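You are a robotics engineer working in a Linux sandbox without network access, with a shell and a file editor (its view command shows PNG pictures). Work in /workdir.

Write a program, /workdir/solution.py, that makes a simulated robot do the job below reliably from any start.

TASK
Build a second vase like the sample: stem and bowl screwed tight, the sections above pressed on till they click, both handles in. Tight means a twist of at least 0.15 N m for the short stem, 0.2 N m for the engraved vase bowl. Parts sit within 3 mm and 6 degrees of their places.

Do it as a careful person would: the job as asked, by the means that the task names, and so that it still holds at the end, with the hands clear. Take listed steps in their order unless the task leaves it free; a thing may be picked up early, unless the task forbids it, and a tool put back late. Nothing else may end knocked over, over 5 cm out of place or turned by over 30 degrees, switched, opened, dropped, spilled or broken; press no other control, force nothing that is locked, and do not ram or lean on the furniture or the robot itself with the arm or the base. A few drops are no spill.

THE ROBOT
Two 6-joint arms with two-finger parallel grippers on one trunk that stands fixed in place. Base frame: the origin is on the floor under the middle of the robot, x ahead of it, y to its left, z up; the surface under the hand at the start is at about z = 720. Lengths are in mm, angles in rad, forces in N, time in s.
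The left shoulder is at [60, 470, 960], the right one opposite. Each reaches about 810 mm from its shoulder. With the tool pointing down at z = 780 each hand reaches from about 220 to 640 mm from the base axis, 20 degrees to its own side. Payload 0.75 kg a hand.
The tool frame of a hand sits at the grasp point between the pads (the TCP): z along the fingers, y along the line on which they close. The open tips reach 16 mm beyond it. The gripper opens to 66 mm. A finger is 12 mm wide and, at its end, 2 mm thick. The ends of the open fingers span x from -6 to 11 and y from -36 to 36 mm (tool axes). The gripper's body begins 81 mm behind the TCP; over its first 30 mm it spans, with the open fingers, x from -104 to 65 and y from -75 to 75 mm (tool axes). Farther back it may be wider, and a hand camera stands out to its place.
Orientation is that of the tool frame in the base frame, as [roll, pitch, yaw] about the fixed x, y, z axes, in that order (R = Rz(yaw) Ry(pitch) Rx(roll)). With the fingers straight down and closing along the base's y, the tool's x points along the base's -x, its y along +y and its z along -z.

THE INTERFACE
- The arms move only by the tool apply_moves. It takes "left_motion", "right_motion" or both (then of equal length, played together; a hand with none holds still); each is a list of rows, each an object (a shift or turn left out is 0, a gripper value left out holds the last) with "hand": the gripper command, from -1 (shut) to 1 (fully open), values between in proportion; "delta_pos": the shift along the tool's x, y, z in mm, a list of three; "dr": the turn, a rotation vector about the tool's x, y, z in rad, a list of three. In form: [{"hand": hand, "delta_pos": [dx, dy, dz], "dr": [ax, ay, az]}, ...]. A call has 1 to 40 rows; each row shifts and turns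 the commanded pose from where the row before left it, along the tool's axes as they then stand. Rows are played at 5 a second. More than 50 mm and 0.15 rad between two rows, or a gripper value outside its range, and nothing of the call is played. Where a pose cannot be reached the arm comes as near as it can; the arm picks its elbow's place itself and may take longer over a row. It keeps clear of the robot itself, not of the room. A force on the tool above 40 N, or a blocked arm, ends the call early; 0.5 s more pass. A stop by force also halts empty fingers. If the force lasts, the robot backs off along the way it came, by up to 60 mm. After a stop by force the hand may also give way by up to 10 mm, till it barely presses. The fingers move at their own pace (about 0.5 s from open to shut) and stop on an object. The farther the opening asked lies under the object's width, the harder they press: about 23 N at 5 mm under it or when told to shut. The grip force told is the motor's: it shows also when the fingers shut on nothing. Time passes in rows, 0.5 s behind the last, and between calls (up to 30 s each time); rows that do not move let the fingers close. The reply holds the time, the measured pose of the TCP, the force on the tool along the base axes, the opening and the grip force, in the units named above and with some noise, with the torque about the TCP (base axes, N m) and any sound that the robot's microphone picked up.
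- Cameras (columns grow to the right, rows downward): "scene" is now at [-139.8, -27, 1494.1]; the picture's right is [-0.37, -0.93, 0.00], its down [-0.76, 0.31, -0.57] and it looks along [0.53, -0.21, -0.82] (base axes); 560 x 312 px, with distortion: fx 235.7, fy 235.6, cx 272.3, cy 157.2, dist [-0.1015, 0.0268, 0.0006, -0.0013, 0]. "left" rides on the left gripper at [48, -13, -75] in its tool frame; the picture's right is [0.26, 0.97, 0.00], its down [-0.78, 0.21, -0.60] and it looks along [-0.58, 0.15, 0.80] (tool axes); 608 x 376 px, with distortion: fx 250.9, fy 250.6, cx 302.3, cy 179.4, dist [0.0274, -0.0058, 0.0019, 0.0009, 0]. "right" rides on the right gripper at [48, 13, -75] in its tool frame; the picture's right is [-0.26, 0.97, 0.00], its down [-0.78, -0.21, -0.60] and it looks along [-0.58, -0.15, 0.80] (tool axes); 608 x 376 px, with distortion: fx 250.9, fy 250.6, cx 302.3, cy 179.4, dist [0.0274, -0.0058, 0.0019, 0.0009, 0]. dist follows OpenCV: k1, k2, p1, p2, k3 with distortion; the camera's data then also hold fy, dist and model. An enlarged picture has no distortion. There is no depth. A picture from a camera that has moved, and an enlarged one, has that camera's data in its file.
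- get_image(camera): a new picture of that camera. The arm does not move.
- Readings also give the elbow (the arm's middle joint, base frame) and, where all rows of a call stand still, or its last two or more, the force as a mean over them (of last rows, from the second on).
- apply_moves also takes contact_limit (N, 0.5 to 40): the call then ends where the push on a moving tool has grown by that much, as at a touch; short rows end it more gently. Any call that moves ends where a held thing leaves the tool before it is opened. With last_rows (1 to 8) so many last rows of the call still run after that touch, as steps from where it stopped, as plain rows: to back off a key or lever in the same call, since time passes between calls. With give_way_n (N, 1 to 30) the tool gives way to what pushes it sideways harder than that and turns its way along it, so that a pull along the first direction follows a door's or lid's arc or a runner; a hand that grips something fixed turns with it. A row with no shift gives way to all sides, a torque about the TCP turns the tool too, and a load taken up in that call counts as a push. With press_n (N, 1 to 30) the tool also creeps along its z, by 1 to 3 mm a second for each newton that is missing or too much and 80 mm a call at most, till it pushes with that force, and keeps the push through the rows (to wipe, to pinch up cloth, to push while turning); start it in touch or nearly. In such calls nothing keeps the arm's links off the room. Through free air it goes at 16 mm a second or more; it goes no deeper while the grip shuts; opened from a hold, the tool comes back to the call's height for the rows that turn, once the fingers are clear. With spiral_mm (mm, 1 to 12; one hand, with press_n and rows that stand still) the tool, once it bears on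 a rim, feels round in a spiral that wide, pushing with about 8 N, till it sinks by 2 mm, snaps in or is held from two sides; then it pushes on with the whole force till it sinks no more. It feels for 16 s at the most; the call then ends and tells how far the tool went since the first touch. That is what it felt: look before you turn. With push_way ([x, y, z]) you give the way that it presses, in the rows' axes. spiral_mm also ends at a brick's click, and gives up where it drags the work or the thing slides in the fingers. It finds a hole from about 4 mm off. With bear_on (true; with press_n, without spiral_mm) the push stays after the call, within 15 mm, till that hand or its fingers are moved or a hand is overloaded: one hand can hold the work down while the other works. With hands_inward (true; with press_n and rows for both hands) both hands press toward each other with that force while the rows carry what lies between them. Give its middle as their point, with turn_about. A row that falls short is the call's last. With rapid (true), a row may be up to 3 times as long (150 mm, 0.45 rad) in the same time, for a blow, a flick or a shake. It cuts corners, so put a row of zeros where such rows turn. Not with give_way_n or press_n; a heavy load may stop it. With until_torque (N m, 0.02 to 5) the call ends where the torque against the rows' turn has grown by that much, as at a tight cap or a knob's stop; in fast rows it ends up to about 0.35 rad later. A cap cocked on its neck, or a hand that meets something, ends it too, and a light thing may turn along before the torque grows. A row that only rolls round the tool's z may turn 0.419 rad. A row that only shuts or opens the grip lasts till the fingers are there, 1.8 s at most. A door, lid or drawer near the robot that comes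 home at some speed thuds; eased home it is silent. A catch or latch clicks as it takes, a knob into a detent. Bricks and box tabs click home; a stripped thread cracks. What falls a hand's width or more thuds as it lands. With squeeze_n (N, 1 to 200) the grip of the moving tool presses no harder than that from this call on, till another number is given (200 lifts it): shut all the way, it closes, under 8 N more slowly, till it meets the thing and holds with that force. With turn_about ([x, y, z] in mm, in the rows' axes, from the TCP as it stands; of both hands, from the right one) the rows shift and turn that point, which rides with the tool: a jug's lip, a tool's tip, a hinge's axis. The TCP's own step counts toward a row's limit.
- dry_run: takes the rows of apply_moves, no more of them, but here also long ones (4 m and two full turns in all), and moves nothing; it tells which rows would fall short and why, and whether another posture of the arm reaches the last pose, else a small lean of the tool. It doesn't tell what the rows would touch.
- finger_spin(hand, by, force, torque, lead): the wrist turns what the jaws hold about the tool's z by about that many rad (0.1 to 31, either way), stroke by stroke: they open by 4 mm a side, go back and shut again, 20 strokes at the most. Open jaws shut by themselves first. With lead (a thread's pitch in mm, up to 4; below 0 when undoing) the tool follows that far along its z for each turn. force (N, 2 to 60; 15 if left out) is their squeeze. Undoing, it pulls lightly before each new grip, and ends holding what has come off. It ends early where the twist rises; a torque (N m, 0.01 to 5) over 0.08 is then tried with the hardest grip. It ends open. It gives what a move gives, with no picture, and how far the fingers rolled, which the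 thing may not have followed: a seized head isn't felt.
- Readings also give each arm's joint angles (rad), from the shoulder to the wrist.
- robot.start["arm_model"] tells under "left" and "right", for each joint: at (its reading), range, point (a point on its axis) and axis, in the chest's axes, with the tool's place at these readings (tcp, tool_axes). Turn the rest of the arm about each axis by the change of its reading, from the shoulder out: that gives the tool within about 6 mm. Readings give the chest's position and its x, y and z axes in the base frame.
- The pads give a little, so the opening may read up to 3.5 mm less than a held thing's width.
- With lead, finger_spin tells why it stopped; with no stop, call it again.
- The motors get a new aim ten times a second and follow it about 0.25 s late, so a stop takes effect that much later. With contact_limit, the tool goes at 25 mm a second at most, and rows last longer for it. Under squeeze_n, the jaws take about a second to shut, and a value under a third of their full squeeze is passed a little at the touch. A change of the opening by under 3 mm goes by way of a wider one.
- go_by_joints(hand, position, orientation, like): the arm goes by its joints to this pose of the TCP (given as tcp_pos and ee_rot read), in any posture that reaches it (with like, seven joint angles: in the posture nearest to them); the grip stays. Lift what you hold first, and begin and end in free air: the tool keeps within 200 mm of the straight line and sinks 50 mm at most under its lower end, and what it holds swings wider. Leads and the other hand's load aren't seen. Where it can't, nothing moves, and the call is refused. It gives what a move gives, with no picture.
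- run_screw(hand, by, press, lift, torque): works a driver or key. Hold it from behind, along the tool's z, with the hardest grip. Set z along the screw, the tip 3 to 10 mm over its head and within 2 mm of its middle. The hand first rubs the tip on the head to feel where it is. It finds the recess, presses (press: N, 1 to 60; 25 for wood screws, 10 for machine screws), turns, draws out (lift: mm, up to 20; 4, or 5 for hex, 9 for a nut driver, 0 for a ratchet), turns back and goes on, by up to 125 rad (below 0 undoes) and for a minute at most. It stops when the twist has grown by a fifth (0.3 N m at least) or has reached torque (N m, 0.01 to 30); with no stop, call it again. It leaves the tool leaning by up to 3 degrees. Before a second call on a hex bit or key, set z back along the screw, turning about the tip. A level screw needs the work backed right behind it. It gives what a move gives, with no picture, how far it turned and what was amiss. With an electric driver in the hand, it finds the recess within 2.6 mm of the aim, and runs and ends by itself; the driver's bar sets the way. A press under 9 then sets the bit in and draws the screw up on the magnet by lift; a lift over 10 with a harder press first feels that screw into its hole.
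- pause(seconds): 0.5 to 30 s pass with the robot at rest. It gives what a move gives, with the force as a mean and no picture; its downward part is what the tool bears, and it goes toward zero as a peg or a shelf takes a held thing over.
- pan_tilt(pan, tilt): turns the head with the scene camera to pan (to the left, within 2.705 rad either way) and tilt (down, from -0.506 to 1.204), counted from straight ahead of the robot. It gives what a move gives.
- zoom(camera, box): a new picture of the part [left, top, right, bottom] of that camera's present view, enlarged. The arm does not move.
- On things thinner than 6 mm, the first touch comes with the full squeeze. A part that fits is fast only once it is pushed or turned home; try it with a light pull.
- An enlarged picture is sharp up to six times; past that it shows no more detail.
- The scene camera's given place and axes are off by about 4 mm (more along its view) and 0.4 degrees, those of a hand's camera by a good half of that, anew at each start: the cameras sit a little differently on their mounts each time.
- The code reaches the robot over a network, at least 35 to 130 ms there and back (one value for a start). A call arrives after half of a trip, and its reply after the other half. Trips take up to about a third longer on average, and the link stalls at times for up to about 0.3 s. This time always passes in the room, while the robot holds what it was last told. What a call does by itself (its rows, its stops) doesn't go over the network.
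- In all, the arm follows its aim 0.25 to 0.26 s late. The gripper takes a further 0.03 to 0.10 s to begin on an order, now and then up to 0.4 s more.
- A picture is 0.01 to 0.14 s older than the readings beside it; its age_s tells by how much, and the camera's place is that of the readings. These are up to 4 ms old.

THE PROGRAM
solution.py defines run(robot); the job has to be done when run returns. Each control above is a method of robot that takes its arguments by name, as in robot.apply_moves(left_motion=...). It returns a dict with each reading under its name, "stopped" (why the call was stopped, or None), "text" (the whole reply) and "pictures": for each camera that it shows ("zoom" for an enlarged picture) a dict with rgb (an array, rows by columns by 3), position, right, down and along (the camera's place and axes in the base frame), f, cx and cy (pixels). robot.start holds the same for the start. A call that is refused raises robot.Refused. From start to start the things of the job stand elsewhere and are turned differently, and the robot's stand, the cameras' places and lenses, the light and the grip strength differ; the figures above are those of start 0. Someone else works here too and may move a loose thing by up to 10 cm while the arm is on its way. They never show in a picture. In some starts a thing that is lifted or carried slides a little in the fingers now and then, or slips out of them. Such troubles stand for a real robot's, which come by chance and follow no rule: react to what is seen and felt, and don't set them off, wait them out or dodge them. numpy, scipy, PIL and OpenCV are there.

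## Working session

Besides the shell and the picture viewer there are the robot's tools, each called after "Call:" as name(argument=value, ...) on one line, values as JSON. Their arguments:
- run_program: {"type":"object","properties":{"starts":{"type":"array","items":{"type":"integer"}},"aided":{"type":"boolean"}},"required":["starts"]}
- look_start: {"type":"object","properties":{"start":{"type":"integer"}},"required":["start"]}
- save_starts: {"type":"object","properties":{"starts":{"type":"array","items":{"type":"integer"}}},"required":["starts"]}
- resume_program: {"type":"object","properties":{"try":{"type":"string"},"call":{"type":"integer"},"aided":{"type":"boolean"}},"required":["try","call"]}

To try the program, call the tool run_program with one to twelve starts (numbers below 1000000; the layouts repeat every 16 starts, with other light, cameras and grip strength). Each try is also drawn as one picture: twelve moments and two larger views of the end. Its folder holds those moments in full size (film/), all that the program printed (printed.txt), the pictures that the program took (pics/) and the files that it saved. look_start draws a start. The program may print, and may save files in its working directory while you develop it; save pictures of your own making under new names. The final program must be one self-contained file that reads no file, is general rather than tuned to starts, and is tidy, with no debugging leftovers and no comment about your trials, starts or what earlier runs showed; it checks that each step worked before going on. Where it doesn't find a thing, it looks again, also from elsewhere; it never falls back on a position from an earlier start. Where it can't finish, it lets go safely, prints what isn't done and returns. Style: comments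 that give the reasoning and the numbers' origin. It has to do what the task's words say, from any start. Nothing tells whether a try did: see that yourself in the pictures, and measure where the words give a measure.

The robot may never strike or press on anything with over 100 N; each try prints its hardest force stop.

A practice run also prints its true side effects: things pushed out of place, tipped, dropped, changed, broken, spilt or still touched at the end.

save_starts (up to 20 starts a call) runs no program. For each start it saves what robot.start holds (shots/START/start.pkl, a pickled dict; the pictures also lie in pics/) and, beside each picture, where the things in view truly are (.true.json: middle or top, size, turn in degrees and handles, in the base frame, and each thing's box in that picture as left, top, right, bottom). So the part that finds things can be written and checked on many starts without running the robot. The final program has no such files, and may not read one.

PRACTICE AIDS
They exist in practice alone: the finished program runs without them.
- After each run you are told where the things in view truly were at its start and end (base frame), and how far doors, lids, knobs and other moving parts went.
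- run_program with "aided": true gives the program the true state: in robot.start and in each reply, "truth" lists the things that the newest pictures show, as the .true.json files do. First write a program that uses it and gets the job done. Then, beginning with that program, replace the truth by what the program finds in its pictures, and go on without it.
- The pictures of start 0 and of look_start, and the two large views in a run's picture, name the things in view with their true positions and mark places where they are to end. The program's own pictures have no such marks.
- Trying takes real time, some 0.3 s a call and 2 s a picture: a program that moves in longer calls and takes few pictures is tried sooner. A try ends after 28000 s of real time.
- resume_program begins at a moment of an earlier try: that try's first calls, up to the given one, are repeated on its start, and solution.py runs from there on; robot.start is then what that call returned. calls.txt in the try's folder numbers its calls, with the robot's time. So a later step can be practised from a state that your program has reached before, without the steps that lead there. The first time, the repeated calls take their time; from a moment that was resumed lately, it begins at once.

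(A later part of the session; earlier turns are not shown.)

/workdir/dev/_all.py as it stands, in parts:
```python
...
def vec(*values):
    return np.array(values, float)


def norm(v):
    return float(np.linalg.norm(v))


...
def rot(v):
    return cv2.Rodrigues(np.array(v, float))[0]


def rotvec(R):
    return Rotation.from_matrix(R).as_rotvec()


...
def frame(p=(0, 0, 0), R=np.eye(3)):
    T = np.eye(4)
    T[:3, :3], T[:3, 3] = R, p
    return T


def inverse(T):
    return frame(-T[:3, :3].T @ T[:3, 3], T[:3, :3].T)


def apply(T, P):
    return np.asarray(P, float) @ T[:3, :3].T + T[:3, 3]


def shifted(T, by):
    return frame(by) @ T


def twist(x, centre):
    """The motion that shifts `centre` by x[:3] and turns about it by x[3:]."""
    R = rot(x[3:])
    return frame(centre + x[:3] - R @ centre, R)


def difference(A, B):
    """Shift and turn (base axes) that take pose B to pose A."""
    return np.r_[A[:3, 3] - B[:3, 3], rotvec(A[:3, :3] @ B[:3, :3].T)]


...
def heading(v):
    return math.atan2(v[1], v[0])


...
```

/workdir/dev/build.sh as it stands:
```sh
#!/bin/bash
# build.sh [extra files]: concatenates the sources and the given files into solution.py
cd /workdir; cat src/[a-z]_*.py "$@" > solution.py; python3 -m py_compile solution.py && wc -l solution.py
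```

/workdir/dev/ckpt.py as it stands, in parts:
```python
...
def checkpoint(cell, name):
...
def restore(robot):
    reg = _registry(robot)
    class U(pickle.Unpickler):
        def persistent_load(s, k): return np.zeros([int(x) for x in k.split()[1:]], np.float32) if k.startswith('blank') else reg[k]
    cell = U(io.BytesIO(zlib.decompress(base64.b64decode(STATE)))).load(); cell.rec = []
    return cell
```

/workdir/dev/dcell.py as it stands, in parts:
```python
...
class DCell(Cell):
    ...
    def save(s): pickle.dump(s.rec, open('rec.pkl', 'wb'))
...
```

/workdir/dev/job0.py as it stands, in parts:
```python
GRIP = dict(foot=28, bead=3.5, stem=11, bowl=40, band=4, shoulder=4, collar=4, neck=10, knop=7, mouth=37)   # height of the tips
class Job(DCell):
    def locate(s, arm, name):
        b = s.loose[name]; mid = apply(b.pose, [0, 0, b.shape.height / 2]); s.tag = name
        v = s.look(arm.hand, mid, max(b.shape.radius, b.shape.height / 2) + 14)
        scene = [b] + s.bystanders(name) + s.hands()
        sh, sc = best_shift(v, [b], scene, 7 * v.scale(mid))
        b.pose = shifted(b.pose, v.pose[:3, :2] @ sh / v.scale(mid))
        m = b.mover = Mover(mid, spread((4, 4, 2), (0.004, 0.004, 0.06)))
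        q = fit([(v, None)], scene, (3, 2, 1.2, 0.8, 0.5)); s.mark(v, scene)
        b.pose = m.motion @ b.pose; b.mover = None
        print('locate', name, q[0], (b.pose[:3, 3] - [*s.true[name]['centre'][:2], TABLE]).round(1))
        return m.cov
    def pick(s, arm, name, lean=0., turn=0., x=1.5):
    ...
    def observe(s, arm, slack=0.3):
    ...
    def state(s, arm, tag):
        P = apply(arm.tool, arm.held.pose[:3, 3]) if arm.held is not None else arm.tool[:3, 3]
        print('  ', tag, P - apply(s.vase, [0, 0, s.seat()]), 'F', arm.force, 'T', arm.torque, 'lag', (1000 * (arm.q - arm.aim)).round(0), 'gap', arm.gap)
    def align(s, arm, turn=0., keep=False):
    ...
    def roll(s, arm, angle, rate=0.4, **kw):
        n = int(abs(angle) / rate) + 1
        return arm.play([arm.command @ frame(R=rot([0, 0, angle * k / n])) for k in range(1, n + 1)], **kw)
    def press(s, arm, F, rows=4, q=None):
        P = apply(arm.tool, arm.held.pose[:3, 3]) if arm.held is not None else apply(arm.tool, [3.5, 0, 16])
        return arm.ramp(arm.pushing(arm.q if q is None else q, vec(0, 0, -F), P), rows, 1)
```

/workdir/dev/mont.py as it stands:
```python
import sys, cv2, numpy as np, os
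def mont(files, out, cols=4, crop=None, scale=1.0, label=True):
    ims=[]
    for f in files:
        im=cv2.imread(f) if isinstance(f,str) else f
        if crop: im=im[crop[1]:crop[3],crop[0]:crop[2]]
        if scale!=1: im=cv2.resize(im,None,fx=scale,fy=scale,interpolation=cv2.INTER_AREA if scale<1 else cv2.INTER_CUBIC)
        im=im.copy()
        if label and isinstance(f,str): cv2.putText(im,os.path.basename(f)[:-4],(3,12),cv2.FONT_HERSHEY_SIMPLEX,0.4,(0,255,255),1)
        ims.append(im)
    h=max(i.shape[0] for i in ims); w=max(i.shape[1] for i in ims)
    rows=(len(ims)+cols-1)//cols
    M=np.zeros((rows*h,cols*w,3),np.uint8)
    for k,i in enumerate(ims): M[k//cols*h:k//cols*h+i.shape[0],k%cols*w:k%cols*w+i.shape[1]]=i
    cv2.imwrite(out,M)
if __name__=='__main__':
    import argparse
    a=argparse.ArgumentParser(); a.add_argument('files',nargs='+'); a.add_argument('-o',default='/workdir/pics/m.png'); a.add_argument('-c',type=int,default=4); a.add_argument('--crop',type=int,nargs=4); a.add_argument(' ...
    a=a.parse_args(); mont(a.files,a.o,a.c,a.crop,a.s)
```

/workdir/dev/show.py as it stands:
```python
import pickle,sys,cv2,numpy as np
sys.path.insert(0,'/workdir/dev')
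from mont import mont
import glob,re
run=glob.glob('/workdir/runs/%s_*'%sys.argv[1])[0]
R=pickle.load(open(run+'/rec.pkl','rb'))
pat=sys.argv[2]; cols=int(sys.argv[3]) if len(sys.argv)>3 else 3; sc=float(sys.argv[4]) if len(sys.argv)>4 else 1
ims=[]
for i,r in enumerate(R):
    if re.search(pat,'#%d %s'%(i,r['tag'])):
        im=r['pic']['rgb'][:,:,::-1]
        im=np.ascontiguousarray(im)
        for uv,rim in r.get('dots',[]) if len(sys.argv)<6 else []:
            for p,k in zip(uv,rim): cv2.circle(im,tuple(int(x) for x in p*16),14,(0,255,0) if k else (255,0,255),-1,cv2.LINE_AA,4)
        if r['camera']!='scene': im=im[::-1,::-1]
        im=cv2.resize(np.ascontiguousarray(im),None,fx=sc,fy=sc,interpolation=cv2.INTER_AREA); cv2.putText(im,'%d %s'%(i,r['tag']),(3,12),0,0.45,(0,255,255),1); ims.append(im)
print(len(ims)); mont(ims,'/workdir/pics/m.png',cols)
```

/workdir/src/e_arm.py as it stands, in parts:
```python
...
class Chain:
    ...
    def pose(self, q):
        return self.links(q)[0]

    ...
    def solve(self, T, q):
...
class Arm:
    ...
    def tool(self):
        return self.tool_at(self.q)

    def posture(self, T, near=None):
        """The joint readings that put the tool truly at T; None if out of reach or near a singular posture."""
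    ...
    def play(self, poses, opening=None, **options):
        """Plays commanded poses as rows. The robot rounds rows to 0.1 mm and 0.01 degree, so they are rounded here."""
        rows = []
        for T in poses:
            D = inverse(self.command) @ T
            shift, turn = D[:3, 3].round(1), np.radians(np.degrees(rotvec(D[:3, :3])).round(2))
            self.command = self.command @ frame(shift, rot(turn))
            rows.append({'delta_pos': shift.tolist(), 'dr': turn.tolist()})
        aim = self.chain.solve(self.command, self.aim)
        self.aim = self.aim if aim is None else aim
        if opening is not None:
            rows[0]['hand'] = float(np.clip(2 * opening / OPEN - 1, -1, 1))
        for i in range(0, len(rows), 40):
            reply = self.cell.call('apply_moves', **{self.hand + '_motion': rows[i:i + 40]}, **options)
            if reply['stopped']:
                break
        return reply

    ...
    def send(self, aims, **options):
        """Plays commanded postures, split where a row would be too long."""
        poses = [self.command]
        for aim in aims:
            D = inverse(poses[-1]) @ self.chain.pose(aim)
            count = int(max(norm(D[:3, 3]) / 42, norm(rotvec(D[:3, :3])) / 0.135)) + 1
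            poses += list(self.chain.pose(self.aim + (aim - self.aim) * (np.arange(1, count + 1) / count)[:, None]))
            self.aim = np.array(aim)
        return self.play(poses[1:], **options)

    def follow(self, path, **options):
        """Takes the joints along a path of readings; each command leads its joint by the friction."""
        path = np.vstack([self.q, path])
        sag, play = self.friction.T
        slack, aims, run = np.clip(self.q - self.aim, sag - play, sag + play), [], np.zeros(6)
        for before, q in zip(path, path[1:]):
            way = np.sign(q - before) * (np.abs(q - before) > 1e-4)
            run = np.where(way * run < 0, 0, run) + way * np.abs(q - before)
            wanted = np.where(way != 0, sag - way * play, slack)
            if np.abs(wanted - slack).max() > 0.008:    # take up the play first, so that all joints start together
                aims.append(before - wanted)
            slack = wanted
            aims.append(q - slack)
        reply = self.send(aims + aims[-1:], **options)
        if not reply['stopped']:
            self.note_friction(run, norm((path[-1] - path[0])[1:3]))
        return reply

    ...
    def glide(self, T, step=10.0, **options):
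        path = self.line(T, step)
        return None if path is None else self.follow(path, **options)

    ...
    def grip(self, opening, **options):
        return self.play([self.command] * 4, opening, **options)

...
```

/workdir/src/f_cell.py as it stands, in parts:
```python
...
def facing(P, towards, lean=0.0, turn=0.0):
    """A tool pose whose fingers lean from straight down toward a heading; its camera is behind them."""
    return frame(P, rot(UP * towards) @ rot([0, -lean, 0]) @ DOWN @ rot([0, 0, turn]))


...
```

Call:
resume_program(try="016_start12", call=102, aided=true)

```text
start 12: the program ran to its end; ended at 247 s after 42 calls; force stops 0; side effects: none; picture: runs/017_start12/film.png
truly, at the start (base frame, mm): vase foot middle [374.0, 132.0, 741.0], turned 11.0 degrees; black foot bead middle [288.0, 150.0, 725.0], turned 17.0 degrees; scroll handle middle [358.0, -103.0, 773.0], turned -107.0 degrees; scroll handle middle [304.0, -86.0, 773.0], turned -107.0 degrees; short stem middle [445.0, 243.0, 740.0], turned 109.0 degrees; engraved vase bowl middle [510.0, 185.0, 748.0], turned 2.0 degrees; copper band middle [306.0, 284.0, 731.0], turned -141.0 degrees; lugged shoulder middle [460.0, 442.0, 745.0], turned -176.0 degrees; copper collar middle [536.0, 301.0, 730.0], turned -131.0 degrees; black neck middle [325.0, 466.0, 741.0], turned -164.0 degrees; round knop middle [436.0, 354.0, 734.0], turned 30.0 degrees; fluted mouth middle [309.0, 371.0, 743.0], turned -94.0 degrees; handle block middle [333.0, -88.0, 732.0], turned -17.0 degrees; sample vase middle [505.0, -115.0, 864.0], turned -90.0 degrees; sample sign middle [425.0, -135.0, 733.0], turned -90.0 degrees; spanner middle [620.0, 300.0, 725.0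], turned -85.0 degrees
truly, at the end (base frame, mm): vase foot middle [386.0, 132.0, 741.0], turned -161.0 degrees; black foot bead middle [385.0, 133.0, 747.0], turned -143.0 degrees; scroll handle middle [358.0, -103.0, 773.0], turned -107.0 degrees; scroll handle middle [304.0, -86.0, 773.0], turned -107.0 degrees; short stem middle [386.0, 132.0, 774.0], turned 136.0 degrees; engraved vase bowl middle [510.0, 185.0, 748.0], turned 2.0 degrees; copper band middle [306.0, 284.0, 731.0], turned -141.0 degrees; lugged shoulder middle [460.0, 442.0, 745.0], turned -176.0 degrees; copper collar middle [536.0, 301.0, 730.0], turned -131.0 degrees; black neck middle [325.0, 466.0, 741.0], turned -164.0 degrees; round knop middle [436.0, 354.0, 734.0], turned 30.0 degrees; fluted mouth middle [309.0, 371.0, 743.0], turned -94.0 degrees; handle block middle [333.0, -88.0, 732.0], turned -17.0 degrees; sample vase middle [505.0, -115.0, 864.0], turned -90.0 degrees; sample sign middle [425.0, -135.0, 733.0], turned -90.0 degrees; spanner middle [620.0, 300.0, 725.0], turned -85.0 degrees
10.  -1.  -2.  21.  -4. 418.] gap 26.4
observe 124:0.98 229:0.77 535:0.83 402:0.78 vase [-0.27 -1.86  0.18] cam [-0.8  0.4 -1.2] held [-2.01  0.14 -0.69] [ 0.6 -1.3] rel [-0.18  0.12  2.31] tilt 0.6
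   relax [3.58 0.69 2.34] F [ 1.  -1.1 -4.9] T [ 0.06  0.   -0.03] lag [ -9.  20.  12.   0.  -7. 407.] gap 26.4
   # 129 apply_moves left hand out of reach, approached as far as the arm can: row 14 (row 14: joint 6 at its end (1 is at the shoulder); short by 1.0 mm and 0.367 rad)
   back [7.89 2.62 9.3 ] F [-0.2 -0.8 -1.9] T [ 0.02 -0.01 -0.06] lag [ -21.    6.    9.   20.   -8. 6265.] gap 38.5
   shut [ 8.69  0.84 11.95] F [ 0.8 -1.7  0.3] T [ 0.09 -0.05  0.01] lag [ -19.    0.   10.   20.  -11. 6265.] gap 23.0
   # 131 apply_moves left hand out of reach, approached as far as the arm can: row 1 (row 1: joint 6 at its end (1 is at the shoulder); short by 1.0 mm and 0.122 rad)
   # 132 apply_moves left hand out of reach, approached as far as the arm can: row 1 (row 1: joint 6 at its end (1 is at the shoulder); short by 1.0 mm and 0.122 rad)
   press [ 0.16  0.05 12.4 ] F [ 0.2 -0.2  0.5] T [ 0.11 -0.09 -0.05] lag [-4. -2. -2. 22. -1.  6.] gap 23.0
   roll [21.43  7.34 12.22] F [-0.1  0.3 -0.5] T [0.16 0.01 0.02] lag [-13.  -3.  -1.  25.   4.  16.] gap 23.0
   roll [ 7.99 -8.13 13.9 ] F [ 1.1 -2.2 -2.4] T [ 0.08 -0.04  0.03] lag [-14.  -3.  -2.  30.  -2.  14.] gap 23.2
observe 149:0.31 240:0.24 442:0.30 358:0.67 vase [-0.08 -0.71 -0.1 ] cam [ 0.7  1.9 -1.7] held [-0.95 -0.63 -1.07] [-1.2  2.2] rel [ 6.37 -8.47 12.99] tilt 5.5
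   relax [ 6.91 -8.64 13.76] F [ 0.2 -0.8 -7.4] T [ 0.04 -0.06 -0.03] lag [-10.  20.  11.  22.   1.   7.] gap 23.2
   back [ 6.22 -1.7  22.37] F [ 0.9 -2.1 -0.9] T [ 0.08  0.03 -0.02] lag [ -13.    3.    4.   31.   -2. 6270.] gap 37.8
   shut [ 7.61 -2.38 24.1 ] F [ 0.6 -1.  -0.1] T [-0.06 -0.01  0.  ] lag [ -17.    1.    3.   37.   -3. 6275.] gap 0.3
   # 141 apply_moves left hand out of reach, approached as far as the arm can: row 1 (row 1: joint 6 at its end (1 is at the shoulder); short by 1.0 mm and 0.14 rad)
   # 142 apply_moves left hand out of reach, approached as far as the arm can: row 1 (row 1: joint 6 at its end (1 is at the shoulder); short by 1.0 mm and 0.122 rad)
   press [ 0.26  0.93 24.47] F [ 0.6  0.  -1.4] T [-0.01 -0.08 -0.02] lag [-4. -2. -2. 32.  1.  2.] gap 0.3
observe 162:0.53 215:0.54 241:0.27 190:0.30 vase [ 1.03 -0.66 -0.11] cam [11.4  5.2 -1.1] held [-5.07 -3.38  3.16] [-1.1  1.9] rel [-6.49 -2.16 27.77] tilt 2.4
```

```bash
cd /workdir; head -28 runs/017_start12/printed.txt
```

```text
   down [-0.27 -0.4  11.14] F [0.6 0.3 1.2] T [ 0.03  0.02 -0.05] lag [-6.  9.  2.  0.  2. -5.] gap 26.7
   down [-0.32 -0.42  8.88] F [ 0.  -0.5  0.1] T [ 0.03  0.   -0.03] lag [-6.  8.  1.  0.  3. -5.] gap 26.7
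   down [-0.49 -0.32  6.41] F [0.2 0.6 0.2] T [ 0.04  0.04 -0.02] lag [-6.  8.  3.  0.  2. -5.] gap 26.7
   down [-1.12  0.18  3.88] F [-0.7  0.8  2. ] T [ 0.11 -0.09 -0.02] lag [-6.  7.  3.  0.  5. -5.] gap 26.7
   down [-0.97  0.02  3.75] F [-1.4  3.7  9.2] T [0.1  0.08 0.01] lag [-6.  3.  2.  0.  9. -6.] gap 26.7
   press 0 [-1.46  0.37  3.9 ] F [-0.4  0.2 -3. ] T [-0.03 -0.16 -0.01] lag [-0. 20. 11. -2.  3. -1.] gap 26.7
   press 6 [-1.31 -0.12  3.83] F [ 0.  -0.2  4.4] T [ 0.02  0.   -0.01] lag [-0. 10.  4. -0.  1. -1.] gap 26.7
   press 12 [-1.2  -0.23  3.76] F [ 0.3 -0.7 11.2] T [0.06 0.06 0.04] lag [-1. -1. -2. -0. -0. -1.] gap 26.7
observe 123:0.96 222:0.91 403:0.87 385:0.78 vase [-0.65  0.15 -0.23] cam [ 0.8  1.  -1.8] held [-0.09  0.08  0.04] [-0.5 -0.4] rel [-0.48 -0.49  4.02] tilt 0.6
   roll [0.36 0.7  3.48] F [-1.2  3.8 10.5] T [0.1  0.06 0.07] lag [-2. -1.  0. -3.  9. 12.] gap 26.6
   roll [ 0.26 -0.53  2.82] F [ 1.  -1.4  4. ] T [ 0.12 -0.02  0.06] lag [-3.  1. -0. -4. -5. 18.] gap 26.4
observe 125:0.95 225:0.87 467:0.82 385:0.81 vase [ 0.14 -0.45  0.31] cam [-0.2  0.6 -1.5] held [-0.35  0.29  0.25] [ 0.1 -0.1] rel [-0.21  0.25  2.77] tilt 0.7
   relax [-1.    0.57  2.75] F [-1.6  0.9 -3. ] T [-0.09 -0.1  -0.05] lag [-0. 20. 11. -0.  3. -7.] gap 26.4
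   back [0.51 1.35 3.19] F [ 0.1  0.9 -0.3] T [-0.01  0.01  0.01] lag [  -0.   19.   10.   -0.    1. 6274.] gap 38.7
   shut [0.55 0.88 3.11] F [-0.1  1.  -1.4] T [-0.04  0.26 -0.06] lag [   1.   19.   11.   -1.   -1. 6283.] gap 26.9
   # 121 apply_moves left hand out of reach, approached as far as the arm can: row 4 (row 4: joint 6 at its end (1 is at the shoulder); short by 1.0 mm and 0.105 rad)
   # 122 apply_moves left hand out of reach, approached as far as the arm can: row 1 (row 1: joint 6 at its end (1 is at the shoulder); short by 1.0 mm and 0.122 rad)
   press [ 0.32 -0.46  3.37] F [0.  0.3 0.6] T [ 0.08 -0.19  0.  ] lag [ -8.  -1.  -2.  15.  -1. 405.] gap 26.9
   roll [2.05 1.19 3.02] F [-1.4  1.6  0.2] T [ 0.03 -0.01  0.06] lag [-10.  -1.  -0.  19.   3. 416.] gap 26.9
   roll [ 1.1  -2.08  3.19] F [-0.8 -1.2  0.6] T [0.14 0.   0.01] lag [-10.  -1.  -2.  21.  -4. 418.] gap 26.4
observe 124:0.98 229:0.77 535:0.83 402:0.78 vase [-0.27 -1.86  0.18] cam [-0.8  0.4 -1.2] held [-2.01  0.14 -0.69] [ 0.6 -1.3] rel [-0.18  0.12  2.31] tilt 0.6
   relax [3.58 0.69 2.34] F [ 1.  -1.1 -4.9] T [ 0.06  0.   -0.03] lag [ -9.  20.  12.   0.  -7. 407.] gap 26.4
   # 129 apply_moves left hand out of reach, approached as far as the arm can: row 14 (row 14: joint 6 at its end (1 is at the shoulder); short by 1.0 mm and 0.367 rad)
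   back [7.89 2.62 9.3 ] F [-0.2 -0.8 -1.9] T [ 0.02 -0.01 -0.06] lag [ -21.    6.    9.   20.   -8. 6265.] gap 38.5
   shut [ 8.69  0.84 11.95] F [ 0.8 -1.7  0.3] T [ 0.09 -0.05  0.01] lag [ -19.    0.   10.   20.  -11. 6265.] gap 23.0
   # 131 apply_moves left hand out of reach, approached as far as the arm can: row 1 (row 1: joint 6 at its end (1 is at the shoulder); short by 1.0 mm and 0.122 rad)
   # 132 apply_moves left hand out of reach, approached as far as the arm can: row 1 (row 1: joint 6 at its end (1 is at the shoulder); short by 1.0 mm and 0.122 rad)
   press [ 0.16  0.05 12.4 ] F [ 0.2 -0.2  0.5] T [ 0.11 -0.09 -0.05] lag [-4. -2. -2. 22. -1.  6.] gap 23.0
```

```bash
cd /workdir; python3 - <<'EOF'
s=open('src/e_arm.py').read()
old=s[s.index("        rows = []\n        for T in poses:"):s.index("        if opening is not None:")]
s=s.replace(old,'''        rows = []
        for k, T in enumerate(poses):
            D = inverse(self.command) @ T
            shift, turn = D[:3, 3].round(1), np.radians(np.degrees(rotvec(D[:3, :3])).round(2))
            self.command = self.command @ frame(shift, rot(turn))
            rows.append({'delta_pos': shift.tolist(), 'dr': turn.tolist()})
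            if (len(poses) - 1 - k) % 4 == 0:
                aim = self.chain.solve(self.command, self.aim)
                self.aim = self.aim if aim is None else aim
''')
old=s[s.index("        poses = [self.command]\n        for aim in aims:"):s.index("    def follow(self")]
s=s.replace(old,'''        poses = [self.command]
        for before, aim in zip([self.aim] + list(aims), aims):
            D = inverse(poses[-1]) @ self.chain.pose(aim)
            count = int(max(norm(D[:3, 3]) / 42, norm(rotvec(D[:3, :3])) / 0.135)) + 1
            poses += list(self.chain.pose(before + (aim - before) * (np.arange(1, count + 1) / count)[:, None]))
        return self.play(poses[1:], **options)

''')
open('src/e_arm.py','w').write(s)
EOF
cat > dev/x6.py <<'EOF'

def run(robot):
    c = restore(robot); a = c.arms['left']; b = c.arms['right']
    try:
        a.shift([0, 0, -12.5], 1.5); c.state(a, 'down')
        c.press(a, 14); c.state(a, 'press')
        for k in range(4):
            for j in range(4):
                c.roll(a, 1.3); c.state(a, 'roll')
            c.observe(a)
            c.press(a, 0)
            P = a.tool @ a.held.pose
            a.grip(38); c.roll(a, -5.2); a.grip(0); c.state(a, 'shut')
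            a.held.pose = inverse(a.tool) @ P
            c.press(a, 14 if k < 2 else 20); c.state(a, 'press')
        c.observe(a)
    finally:
        c.save()
EOF
dev/build.sh dev/ckpt.py runs/016_start12/ck_stem0.txt dev/dcell.py dev/job0.py dev/x6.py
```

```text
1186 solution.py
```

Call:
resume_program(try="016_start12", call=102, aided=true)

```text
start 12: the program ran to its end; ended at 261 s after 48 calls; force stops 0; side effects: none; picture: runs/018_start12/film.png
truly, at the start (base frame, mm): vase foot middle [374.0, 132.0, 741.0], turned 11.0 degrees; black foot bead middle [288.0, 150.0, 725.0], turned 17.0 degrees; scroll handle middle [358.0, -103.0, 773.0], turned -107.0 degrees; scroll handle middle [304.0, -86.0, 773.0], turned -107.0 degrees; short stem middle [445.0, 243.0, 740.0], turned 109.0 degrees; engraved vase bowl middle [510.0, 185.0, 748.0], turned 2.0 degrees; copper band middle [306.0, 284.0, 731.0], turned -141.0 degrees; lugged shoulder middle [460.0, 442.0, 745.0], turned -176.0 degrees; copper collar middle [536.0, 301.0, 730.0], turned -131.0 degrees; black neck middle [325.0, 466.0, 741.0], turned -164.0 degrees; round knop middle [436.0, 354.0, 734.0], turned 30.0 degrees; fluted mouth middle [309.0, 371.0, 743.0], turned -94.0 degrees; handle block middle [333.0, -88.0, 732.0], turned -17.0 degrees; sample vase middle [505.0, -115.0, 864.0], turned -90.0 degrees; sample sign middle [425.0, -135.0, 733.0], turned -90.0 degrees; spanner middle [620.0, 300.0, 725.0], turned -85.0 degrees
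truly, at the end (base frame, mm): vase foot middle [414.0, 155.0, 741.0], turned -24.0 degrees; black foot bead middle [414.0, 155.0, 747.0], turned -9.0 degrees; scroll handle middle [358.0, -103.0, 773.0], turned -107.0 degrees; scroll handle middle [304.0, -86.0, 773.0], turned -107.0 degrees; short stem middle [414.0, 155.0, 772.0], turned -168.0 degrees; engraved vase bowl middle [510.0, 185.0, 748.0], turned 2.0 degrees; copper band middle [306.0, 284.0, 731.0], turned -141.0 degrees; lugged shoulder middle [460.0, 442.0, 745.0], turned -176.0 degrees; copper collar middle [536.0, 301.0, 730.0], turned -131.0 degrees; black neck middle [325.0, 466.0, 741.0], turned -164.0 degrees; round knop middle [436.0, 354.0, 734.0], turned 30.0 degrees; fluted mouth middle [309.0, 371.0, 743.0], turned -94.0 degrees; handle block middle [333.0, -88.0, 732.0], turned -17.0 degrees; sample sign middle [425.0, -135.0, 733.0], turned -90.0 degrees; spanner middle [620.0, 300.0, 725.0], turned -85.0 degrees; sample vase middle [505.0, -115.0, 864.0], turned -90.0 degrees
.   0.05] lag [ 1. -4. -1. -2.  2. 12.] gap 26.8
   roll [1.8  1.86 1.32] F [-2.   2.  11.4] T [0.08 0.02 0.1 ] lag [-2. -4.  0. -3.  5. 16.] gap 26.7
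   roll [ 2.01 -0.25  0.99] F [ 1.  -0.4  7.4] T [0.04 0.07 0.05] lag [-4. -1. -2. -5.  2.  8.] gap 26.7
   roll [ 0.23 -0.64  0.72] F [ 1.3 -1.8  9.9] T [0.01 0.08 0.12] lag [-4. -1. -2. -3. -5. 13.] gap 26.6
observe 121:0.96 233:0.84 474:0.82 394:0.79 vase [ 0.61  0.24 -0.03] cam [-0.4  0.5 -1.4] held [0.17 1.2  0.87] [ 0.1 -0.4] rel [-0.07  0.35  1.63] tilt 0.6
   shut [0.36 1.13 2.05] F [-2.2  0.8  0. ] T [-0.13  0.11 -0.03] lag [ 1. 19. 10. -2.  1. -3.] gap 27.0
   press [-0.75  0.76  1.5 ] F [ 0.4 -0.3 10.1] T [0.   0.08 0.02] lag [-1. -4. -3. -2. -1. -0.] gap 27.0
   roll [-1.3   2.45  0.77] F [-1.5  1.2 12.8] T [0.12 0.07 0.08] lag [ 3. -4. -2. -2.  7. 14.] gap 26.9
   roll [ 1.06  3.7  -0.18] F [-1.7  2.6 12.1] T [0.07 0.06 0.07] lag [-3. -3.  2. -3. 10.  7.] gap 26.9
   roll [ 2.62  1.79 -0.44] F [1.  1.8 8.2] T [0.11 0.07 0.03] lag [-8. -2.  0. -5.  2.  7.] gap 26.9
   roll [ 0.02 -0.04 -0.82] F [ 1.  -1.3  5.8] T [0.11 0.01 0.08] lag [-5. -0. -2. -2. -6. 15.] gap 26.8
observe 124:0.98 231:0.88 499:0.81 400:0.78 vase [-1.02  1.1  -0.01] cam [-0.5  0.8 -1.5] held [-1.03  1.65  1.42] [-0.1 -0.6] rel [0.23 0.47 0.61] tilt 0.4
   shut [1.27 1.83 1.27] F [-1.5  0.8  0.4] T [-0.02 -0.09 -0.05] lag [ 1. 19.  9. -0.  3. -8.] gap 26.6
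   press [-0.51  0.77  0.54] F [ 0.9 -0.9 14.3] T [ 0.    0.04 -0.01] lag [ -1. -14.  -9.  -1.  -1.  -0.] gap 26.6
   roll [-1.34  3.11 -1.6 ] F [-3.4  2.7 15.8] T [0.01 0.02 0.09] lag [  4. -12.  -4.   2.   5.  16.] gap 26.5
   roll [ 1.79  4.74 -3.06] F [-2.2  5.5 19.1] T [0.09 0.05 0.06] lag [ -2. -10.  -2.  -6.  13.  10.] gap 26.7
   roll [ 4.23  2.45 -3.7 ] F [ 1.3  2.3 12.4] T [ 0.02 -0.03  0.24] lag [-11. -10.  -1.  -4.  -2.  20.] gap 26.7
   roll [-1.38  3.89 -5.93] F [-0.4  1.2  7.9] T [ 0.17 -0.07  0.16] lag [-8. -4. -3. -3.  1. 21.] gap 24.3
observe 132:0.13 254:0.16 355:0.44 397:0.85 vase [-0.21 -0.86  0.3 ] cam [-3.3 -0.9  0.2] held [0.25 0.52 0.49] [-1.   0.2] rel [-0.99  4.91 -5.75] tilt 1.2
   shut [-1.93  6.21 -4.95] F [-0.2  0.5  0.1] T [-0.04 -0.04 -0.03] lag [ 4. 19.  9. -3.  1. -2.] gap 0.2
   press [ -6.91  10.49 -17.  ] F [ 0.  -0.1  1.5] T [0.01 0.05 0.  ] lag [-0.  7. -1. -2.  1. -0.] gap 0.2
observe 193:0.08 253:0.15 156:0.32 194:0.47 vase [ 0.1  -0.13  0.5 ] cam [-1.3  0.2  1.8] held [-0.07 -0.89  1.38] [3.1 0.6] rel [ -7.27  10.81 -16.05] tilt 5.1
```

```bash
cd /workdir; head -18 runs/018_start12/printed.txt
```

```text
   down [-0.75 -0.18  3.93] F [-1.3  0.6  6.1] T [ 0.06  0.01 -0.04] lag [-6.  2.  3.  0.  8. -5.] gap 26.8
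   press [-0.8  -0.05  3.92] F [-1.2 -0.3 11.5] T [-0.01  0.    0.01] lag [-1. -5. -3. -3. -1. -0.] gap 26.8
   roll [-0.66  0.49  3.41] F [-2.4  2.5 12.3] T [0.03 0.03 0.09] lag [ 1. -4. -2. -3.  4. 14.] gap 26.7
   roll [0.07 0.71 3.03] F [-0.9  3.1 10.3] T [0.11 0.05 0.05] lag [-2. -4. -2. -5.  8. 13.] gap 26.7
   roll [0.06 0.04 2.54] F [ 1.  -0.2  7.7] T [-0.03  0.06  0.1 ] lag [-5. -2. -2. -4.  3. 17.] gap 26.7
   roll [-0.6  -0.24  2.43] F [ 1.5 -2.   6.2] T [0.09 0.01 0.07] lag [-4. -2. -3. -3. -3. 18.] gap 26.7
observe 124:0.93 223:0.88 471:0.80 385:0.74 vase [-0.46 -0.25  0.09] cam [-0.   0.6 -1.6] held [-0.38  0.21  0.39] [ 0.2 -0.7] rel [-0.27  0.28  2.72] tilt 0.6
   shut [0.24 0.65 2.99] F [1.  0.1 0.2] T [-0.03  0.19 -0.06] lag [ 1. 20. 10.  0. -1.  2.] gap 26.8
   press [-0.84  0.59  2.59] F [ 1.2 -0.6  9.2] T [-0.03  0.14 -0.04] lag [-1. -4. -3. -1. -0. -2.] gap 26.8
   roll [-0.05  1.95  2.01] F [-1.6  1.7 11.1] T [0.   0.   0.05] lag [ 1. -4. -1. -2.  2. 12.] gap 26.8
   roll [1.8  1.86 1.32] F [-2.   2.  11.4] T [0.08 0.02 0.1 ] lag [-2. -4.  0. -3.  5. 16.] gap 26.7
   roll [ 2.01 -0.25  0.99] F [ 1.  -0.4  7.4] T [0.04 0.07 0.05] lag [-4. -1. -2. -5.  2.  8.] gap 26.7
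   roll [ 0.23 -0.64  0.72] F [ 1.3 -1.8  9.9] T [0.01 0.08 0.12] lag [-4. -1. -2. -3. -5. 13.] gap 26.6
observe 121:0.96 233:0.84 474:0.82 394:0.79 vase [ 0.61  0.24 -0.03] cam [-0.4  0.5 -1.4] held [0.17 1.2  0.87] [ 0.1 -0.4] rel [-0.07  0.35  1.63] tilt 0.6
   shut [0.36 1.13 2.05] F [-2.2  0.8  0. ] T [-0.13  0.11 -0.03] lag [ 1. 19. 10. -2.  1. -3.] gap 27.0
   press [-0.75  0.76  1.5 ] F [ 0.4 -0.3 10.1] T [0.   0.08 0.02] lag [-1. -4. -3. -2. -1. -0.] gap 27.0
   roll [-1.3   2.45  0.77] F [-1.5  1.2 12.8] T [0.12 0.07 0.08] lag [ 3. -4. -2. -2.  7. 14.] gap 26.9
   roll [ 1.06  3.7  -0.18] F [-1.7  2.6 12.1] T [0.07 0.06 0.07] lag [-3. -3.  2. -3. 10.  7.] gap 26.9
```

```bash
cd /workdir; python3 dev/show.py 018 'observe' 4 0.75 nodots
```

```text
10
```

View /workdir/pics/m.png

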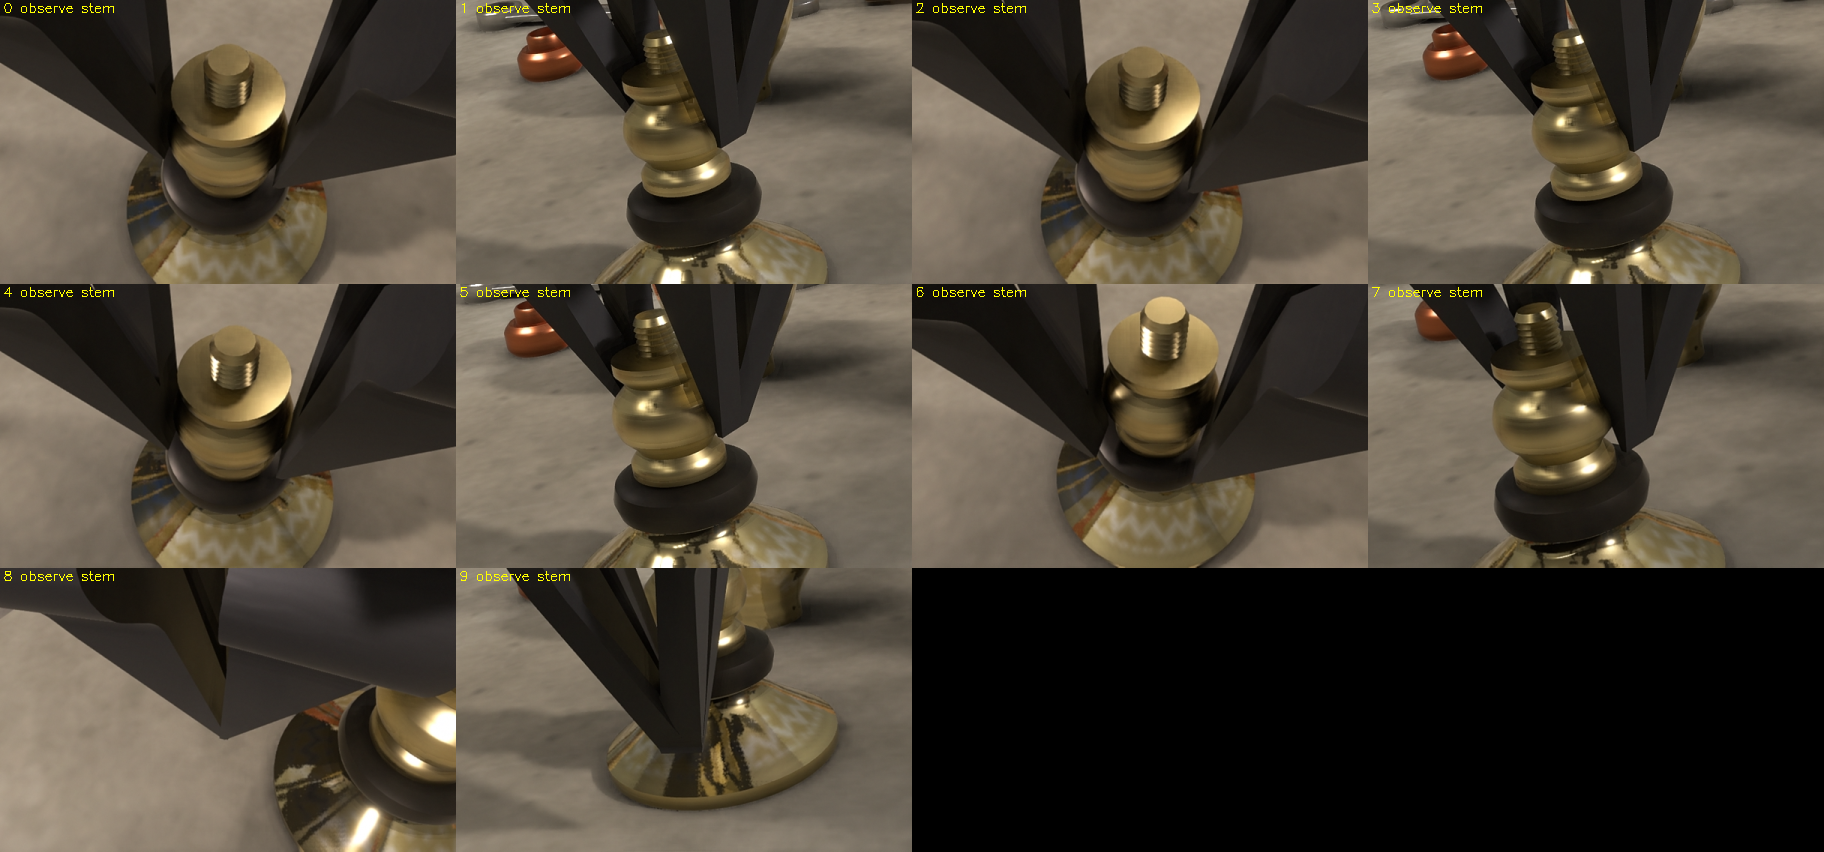

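```bash
cd /workdir; sed -i 's/spread((4, 4, 2), (0.004, 0.004, 0.06))/spread((4, 4, 0.8), (0.004, 0.004, 0.06))/; s/b.pose = shifted(b.pose, v.pose\[:3, :2\] @ sh \/ v.scale(mid))/d = v.pose[:3, :2] @ sh \/ v.scale(mid); ray = unit(mid - v.eye); b.pose = shifted(b.pose, d - ray * d[2] \/ ray[2])/' dev/job0.py
cat >> dev/job0.py <<'EOF'
    def turn(s, arm, angle, rate=0.14, sink=0., **kw):
        n = int(abs(angle) / rate) + 1; P = arm.held.pose[:3, 3] * [1, 1, 0]
        return arm.play([shifted(arm.command @ twist(vec(0, 0, 0, 0, 0, angle * k / n), P), [0, 0, -sink * k / n]) for k in range(1, n + 1)], **kw)
    def yaws(s, names):
        print('   yaw', [(n, s.true[n]['yaw'], s.true[n]['centre']) for n in names])
    def regrip(s, arm, name, x=3.5, turn=-2.7):
        s.press(arm, 0); P = arm.tool @ arm.held.pose; sh = arm.held.shape
        arm.grip(min(2 * sh.radius + 16, 66))
        at = apply(P, [0, 0, GRIP[name]]); T = facing(at, heading(at - arm.chain.shoulder), 0, turn) @ frame([-x, 0, -16])
        s.turn(arm, -abs(arm.q[5] - arm.posture(T)[5]))
        arm.glide(T, 3); arm.shift(T[:3, 3] - arm.tool[:3, 3])
        e = difference(T, arm.tool); arm.grip(0); arm.held.pose = inverse(arm.tool) @ P; print('   regrip err', e[:3], 'gap', arm.gap)
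    def screw(s, arm, name, forces, below):
        for k, F in enumerate(forces):
            if k: s.regrip(arm, name)
            s.press(arm, F); s.state(arm, 'press')
            for j in range(3):
                s.turn(arm, 1.8, sink=0.4); s.state(arm, 'roll')
            s.observe(arm, 1.0); s.yaws(below + [name]); print('   held', arm.held.pose[:3, 3])
EOF
cat > dev/x7.py <<'EOF'

def run(robot):
    c = restore(robot); a = c.arms['left']; b = c.arms['right']
    try:
        c.pick(a, 'stem', x=3.5); c.tag = 'stem'
        d = c.align(a, -2.7, True)
        checkpoint(c, 'stem0')
        a.shift([0, 0, -12.5], 1.5); c.state(a, 'down'); c.yaws(['foot', 'stem'])
        c.screw(a, 'stem', (10, 10, 12, 14, 14), ['foot'])
        c.press(a, 0); a.grip(50); a.held = None; c.built.append('stem'); a.glide(shifted(a.tool, [0, 0, 45]), 8); c.observe(a, 1.0)
        checkpoint(c, 'stem')
    finally:
        c.save()
EOF
dev/build.sh dev/ckpt.py runs/016_start12/ck_bead.txt dev/dcell.py dev/job0.py dev/x7.py
```

```text
1200 solution.py
```

Call:
resume_program(try="016_start12", call=70, aided=true)

```text
start 12: the program ran to its end; ended at 323 s after 94 calls; force stops 0; side effects: none; picture: runs/019_start12/film.png
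truly, at the start (base frame, mm): vase foot middle [374.0, 132.0, 741.0], turned 11.0 degrees; black foot bead middle [288.0, 150.0, 725.0], turned 17.0 degrees; scroll handle middle [358.0, -103.0, 773.0], turned -107.0 degrees; scroll handle middle [304.0, -86.0, 773.0], turned -107.0 degrees; short stem middle [445.0, 243.0, 740.0], turned 109.0 degrees; engraved vase bowl middle [510.0, 185.0, 748.0], turned 2.0 degrees; copper band middle [306.0, 284.0, 731.0], turned -141.0 degrees; lugged shoulder middle [460.0, 442.0, 745.0], turned -176.0 degrees; copper collar middle [536.0, 301.0, 730.0], turned -131.0 degrees; black neck middle [325.0, 466.0, 741.0], turned -164.0 degrees; round knop middle [436.0, 354.0, 734.0], turned 30.0 degrees; fluted mouth middle [309.0, 371.0, 743.0], turned -94.0 degrees; handle block middle [333.0, -88.0, 732.0], turned -17.0 degrees; sample vase middle [505.0, -115.0, 864.0], turned -90.0 degrees; sample sign middle [425.0, -135.0, 733.0], turned -90.0 degrees; spanner middle [620.0, 300.0, 725.0], turned -85.0 degrees
truly, at the end (base frame, mm): vase foot middle [368.0, 141.0, 741.0], turned -54.0 degrees; black foot bead middle [367.0, 141.0, 747.0], turned -40.0 degrees; scroll handle middle [358.0, -103.0, 773.0], turned -107.0 degrees; scroll handle middle [304.0, -86.0, 773.0], turned -107.0 degrees; short stem middle [368.0, 141.0, 772.0], turned 167.0 degrees; engraved vase bowl middle [510.0, 185.0, 748.0], turned 2.0 degrees; copper band middle [306.0, 284.0, 731.0], turned -141.0 degrees; lugged shoulder middle [460.0, 442.0, 745.0], turned -176.0 degrees; copper collar middle [536.0, 301.0, 730.0], turned -131.0 degrees; black neck middle [325.0, 466.0, 741.0], turned -164.0 degrees; round knop middle [436.0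, 354.0, 734.0], turned 30.0 degrees; fluted mouth middle [309.0, 371.0, 743.0], turned -94.0 degrees; handle block middle [333.0, -88.0, 732.0], turned -17.0 degrees; sample sign middle [425.0, -135.0, 733.0], turned -90.0 degrees; sample vase middle [505.0, -115.0, 864.0], turned -90.0 degrees; spanner middle [620.0, 300.0, 725.0], turned -85.0 degrees
tilt 0.7
   yaw [('foot', 8.0, [371.0, 133.0, 741.0]), ('stem', -8.0, [371.0, 133.0, 774.0])]
   held [ 3.17  0.22 26.54]
   regrip err [-1.35  0.2  -0.43] gap 26.8
   press [-1.03  0.92  1.5 ] F [ 0.8 -0.8  8.1] T [0.   0.03 0.04] lag [ 1. -0. -1.  1. -4.  1.] gap 26.8
   roll [-1.67  2.05  1.14] F [-0.5 -0.4  6.5] T [-0.19 -0.1   0.06] lag [-1. -2.  2.  3. -3.  7.] gap 26.8
   roll [-1.03  1.98  0.26] F [-0.3  0.5 11.5] T [ 0.03 -0.02  0.07] lag [-0.  2. -5.  0.  3.  7.] gap 26.8
   roll [-1.47  1.05 -0.61] F [ 1.3 -0.7 11. ] T [0.11 0.06 0.11] lag [ 0.  2. -3.  3. -2.  2.] gap 26.8
observe 127:0.96 245:0.93 441:0.79 390:0.80 vase [-1.37  1.13 -0.39] cam [ 0.   0.8 -1.5] held [-0.34  0.5   0.78] [ 0.1 -1. ] rel [-0.1   0.46  0.56] tilt 0.5
   yaw [('foot', 7.0, [370.0, 134.0, 741.0]), ('stem', 43.0, [370.0, 134.0, 773.0])]
   held [ 3.1   0.09 26.17]
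   regrip err [ 0.48 -0.16  0.  ] gap 26.8
   press [-1.13  1.32  0.67] F [-0.4  0.6  8.4] T [-0.1  -0.09  0.03] lag [ 1. -4. -4.  0.  1. -3.] gap 26.8
   roll [-1.73  1.38 -0.21] F [-0.7 -0.3  8.6] T [-0.18 -0.06  0.1 ] lag [ 3. -4. -2. -3. -1. 14.] gap 26.8
   roll [-0.15  3.02 -1.79] F [-0.4 -1.1  8.8] T [ 0.02 -0.05  0.2 ] lag [-3. -0. -3. -2. -1. 19.] gap 27.1
   roll [-1.18  2.77 -5.62] F [ 1.8 -1.5  6.7] T [ 0.   -0.03  0.18] lag [ 0.  8. -5. -4. -1. 17.] gap 27.2
observe 140:0.97 247:0.92 317:0.51 411:0.78 vase [-1.51  2.04  0.47] cam [ 0.4  1.  -2. ] held [-0.26 -0.45  0.32] [-0.3  2.6] rel [-0.84  0.18 -5.73] tilt 3.6
   yaw [('foot', -120.0, [369.0, 136.0, 741.0]), ('stem', 107.0, [369.0, 136.0, 772.0])]
   held [ 2.75  0.76 26.64]
   regrip err [-0.28 -0.41 -0.06] gap 26.6
   press [-1.31  0.45 -5.77] F [ 1.3 -1.5  8.3] T [-0.04  0.13  0.02] lag [-1. -4. -2.  4. -8.  1.] gap 26.6
   roll [ -5.85   5.6  -10.74] F [-1.8  1.8  6.9] T [ 0.07 -0.01  0.16] lag [-2.  2.  8.  5. -1.  9.] gap 25.0
   roll [ -0.52   6.7  -11.82] F [ 1.6 -1.   8.7] T [0.15 0.03 0.18] lag [-10.   8.  -3.  -1.   1.  13.] gap 24.8
   roll [ -0.6    4.52 -11.7 ] F [ 3.2 -0.6  6.3] T [-0.08 -0.09  0.21] lag [-4. 10. -9. -8.  4. 22.] gap 24.7
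observe 152:0.62 237:0.68 257:0.38 390:0.39 vase [-0.03 -0.66 -0.71] cam [ 1.2  7.2 -2.1] held [-0.56 -0.06 -1.05] [ 1.3 -0.4] rel [ -0.99   5.58 -12.06] tilt 2.9
   yaw [('foot', -54.0, [368.0, 141.0, 741.0]), ('stem', 167.0, [368.0, 141.0, 772.0])]
   held [ 3.67  0.81 28.5 ]
observe 136:0.46 184:0.60 362:0.64 369:0.43 vase [ 0.17 -0.18  2.26] cam [-1.5  6.  -3. ]
checkpoint stem call 164
```

```bash
cd /workdir; head -34 runs/019_start12/printed.txt
```

```text
locate stem (232, 0.9698275862068966) [-0.   0.5  1.6]
gripped stem gap 26.7 err [0.6 1.  0.8] [ 0.1  0.  -0.3] held [ 3.16  0.   26.07]
observe 148:0.91 250:0.83 395:0.88 324:0.80 vase [-0.63 -0.2   0.18] cam [ 1.3  0.9 -2.5] held [-0.44  0.32 -0.75] [-0.1  0.3] rel [-0.64  0.75 22.5 ] tilt 0.2
   settle True 3
observe 134:0.89 248:0.86 399:0.86 338:0.82 vase [ 0.04 -0.2  -0.06] cam [ 1.2  1.  -2.5] held [-0.03  0.01 -0.05] [0.1 0.1] rel [ 0.04 -0.05 14.49] tilt 0.2
checkpoint stem0 call 104
   down [-0.2 -0.6  4. ] F [-2.   2.9  8.2] T [ 0.08  0.06 -0.02] lag [-4.  3.  2. -3.  4.  2.] gap 26.6
   yaw [('foot', 11.0, [374.0, 132.0, 741.0]), ('stem', -112.0, [374.0, 132.0, 776.0])]
   press [-0.27 -0.52  4.04] F [0.1 0.8 4.8] T [-0.08 -0.06 -0.02] lag [-0.  4. -1. -1. -1.  0.] gap 26.6
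   roll [-0.7   0.57  3.41] F [-0.3 -1.3  4.9] T [-0.01 -0.01  0.05] lag [-2.  2.  3.  1. -1. 11.] gap 26.6
   roll [-0.28  0.36  3.05] F [-1.9 -0.1  7.5] T [ 0.01 -0.08  0.04] lag [-3.  4. -1.  3.  1.  8.] gap 26.6
   roll [-0.75 -0.3   2.04] F [0.9 1.1 7.4] T [-0.08 -0.06  0.09] lag [ 1.  6. -3. -2.  3.  9.] gap 26.5
observe 124:0.95 242:0.88 431:0.82 390:0.79 vase [-0.56 -0.31 -0.2 ] cam [ 0.1  0.5 -1.6] held [-0.21  0.1   0.49] [ 0.5 -0.5] rel [-0.24  0.3   2.72] tilt 0.7
   yaw [('foot', 10.0, [373.0, 132.0, 741.0]), ('stem', -58.0, [373.0, 132.0, 775.0])]
   held [ 2.53  0.25 26.38]
   regrip err [-0.22 -0.08  0.16] gap 26.9
   press [-1.07  0.3   2.92] F [-0.5 -1.2  5.2] T [-0.07 -0.13  0.07] lag [ 0.  2.  2.  2. -6. -3.] gap 26.9
   roll [-4.59  1.82  2.41] F [-2.   1.8  7.2] T [0.1  0.03 0.03] lag [4. 0. 7. 2. 3. 3.] gap 26.9
   roll [-2.39  4.02  1.78] F [-0.6  2.6 11.7] T [0.12 0.07 0.08] lag [-3.  4. -0.  3. 12.  1.] gap 26.9
   roll [-0.47  1.44  0.88] F [1.3 0.2 7.4] T [-0.06 -0.05  0.1 ] lag [-0.  7. -4. -3.  3. 10.] gap 26.9
observe 131:0.98 242:0.91 437:0.79 385:0.82 vase [-2.05  1.29  0.29] cam [ 0.3  1.  -2. ] held [-2.04  0.38  1.07] [-0.4 -0.8] rel [-0.19  0.4   1.66] tilt 0.7
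   yaw [('foot', 8.0, [371.0, 133.0, 741.0]), ('stem', -8.0, [371.0, 133.0, 774.0])]
   held [ 3.17  0.22 26.54]
   regrip err [-1.35  0.2  -0.43] gap 26.8
   press [-1.03  0.92  1.5 ] F [ 0.8 -0.8  8.1] T [0.   0.03 0.04] lag [ 1. -0. -1.  1. -4.  1.] gap 26.8
   roll [-1.67  2.05  1.14] F [-0.5 -0.4  6.5] T [-0.19 -0.1   0.06] lag [-1. -2.  2.  3. -3.  7.] gap 26.8
   roll [-1.03  1.98  0.26] F [-0.3  0.5 11.5] T [ 0.03 -0.02  0.07] lag [-0.  2. -5.  0.  3.  7.] gap 26.8
   roll [-1.47  1.05 -0.61] F [ 1.3 -0.7 11. ] T [0.11 0.06 0.11] lag [ 0.  2. -3.  3. -2.  2.] gap 26.8
observe 127:0.96 245:0.93 441:0.79 390:0.80 vase [-1.37  1.13 -0.39] cam [ 0.   0.8 -1.5] held [-0.34  0.5   0.78] [ 0.1 -1. ] rel [-0.1   0.46  0.56] tilt 0.5
   yaw [('foot', 7.0, [370.0, 134.0, 741.0]), ('stem', 43.0, [370.0, 134.0, 773.0])]
   held [ 3.1   0.09 26.17]
   regrip err [ 0.48 -0.16  0.  ] gap 26.8
   press [-1.13  1.32  0.67] F [-0.4  0.6  8.4] T [-0.1  -0.09  0.03] lag [ 1. -4. -4.  0.  1. -3.] gap 26.8
   roll [-1.73  1.38 -0.21] F [-0.7 -0.3  8.6] T [-0.18 -0.06  0.1 ] lag [ 3. -4. -2. -3. -1. 14.] gap 26.8
```

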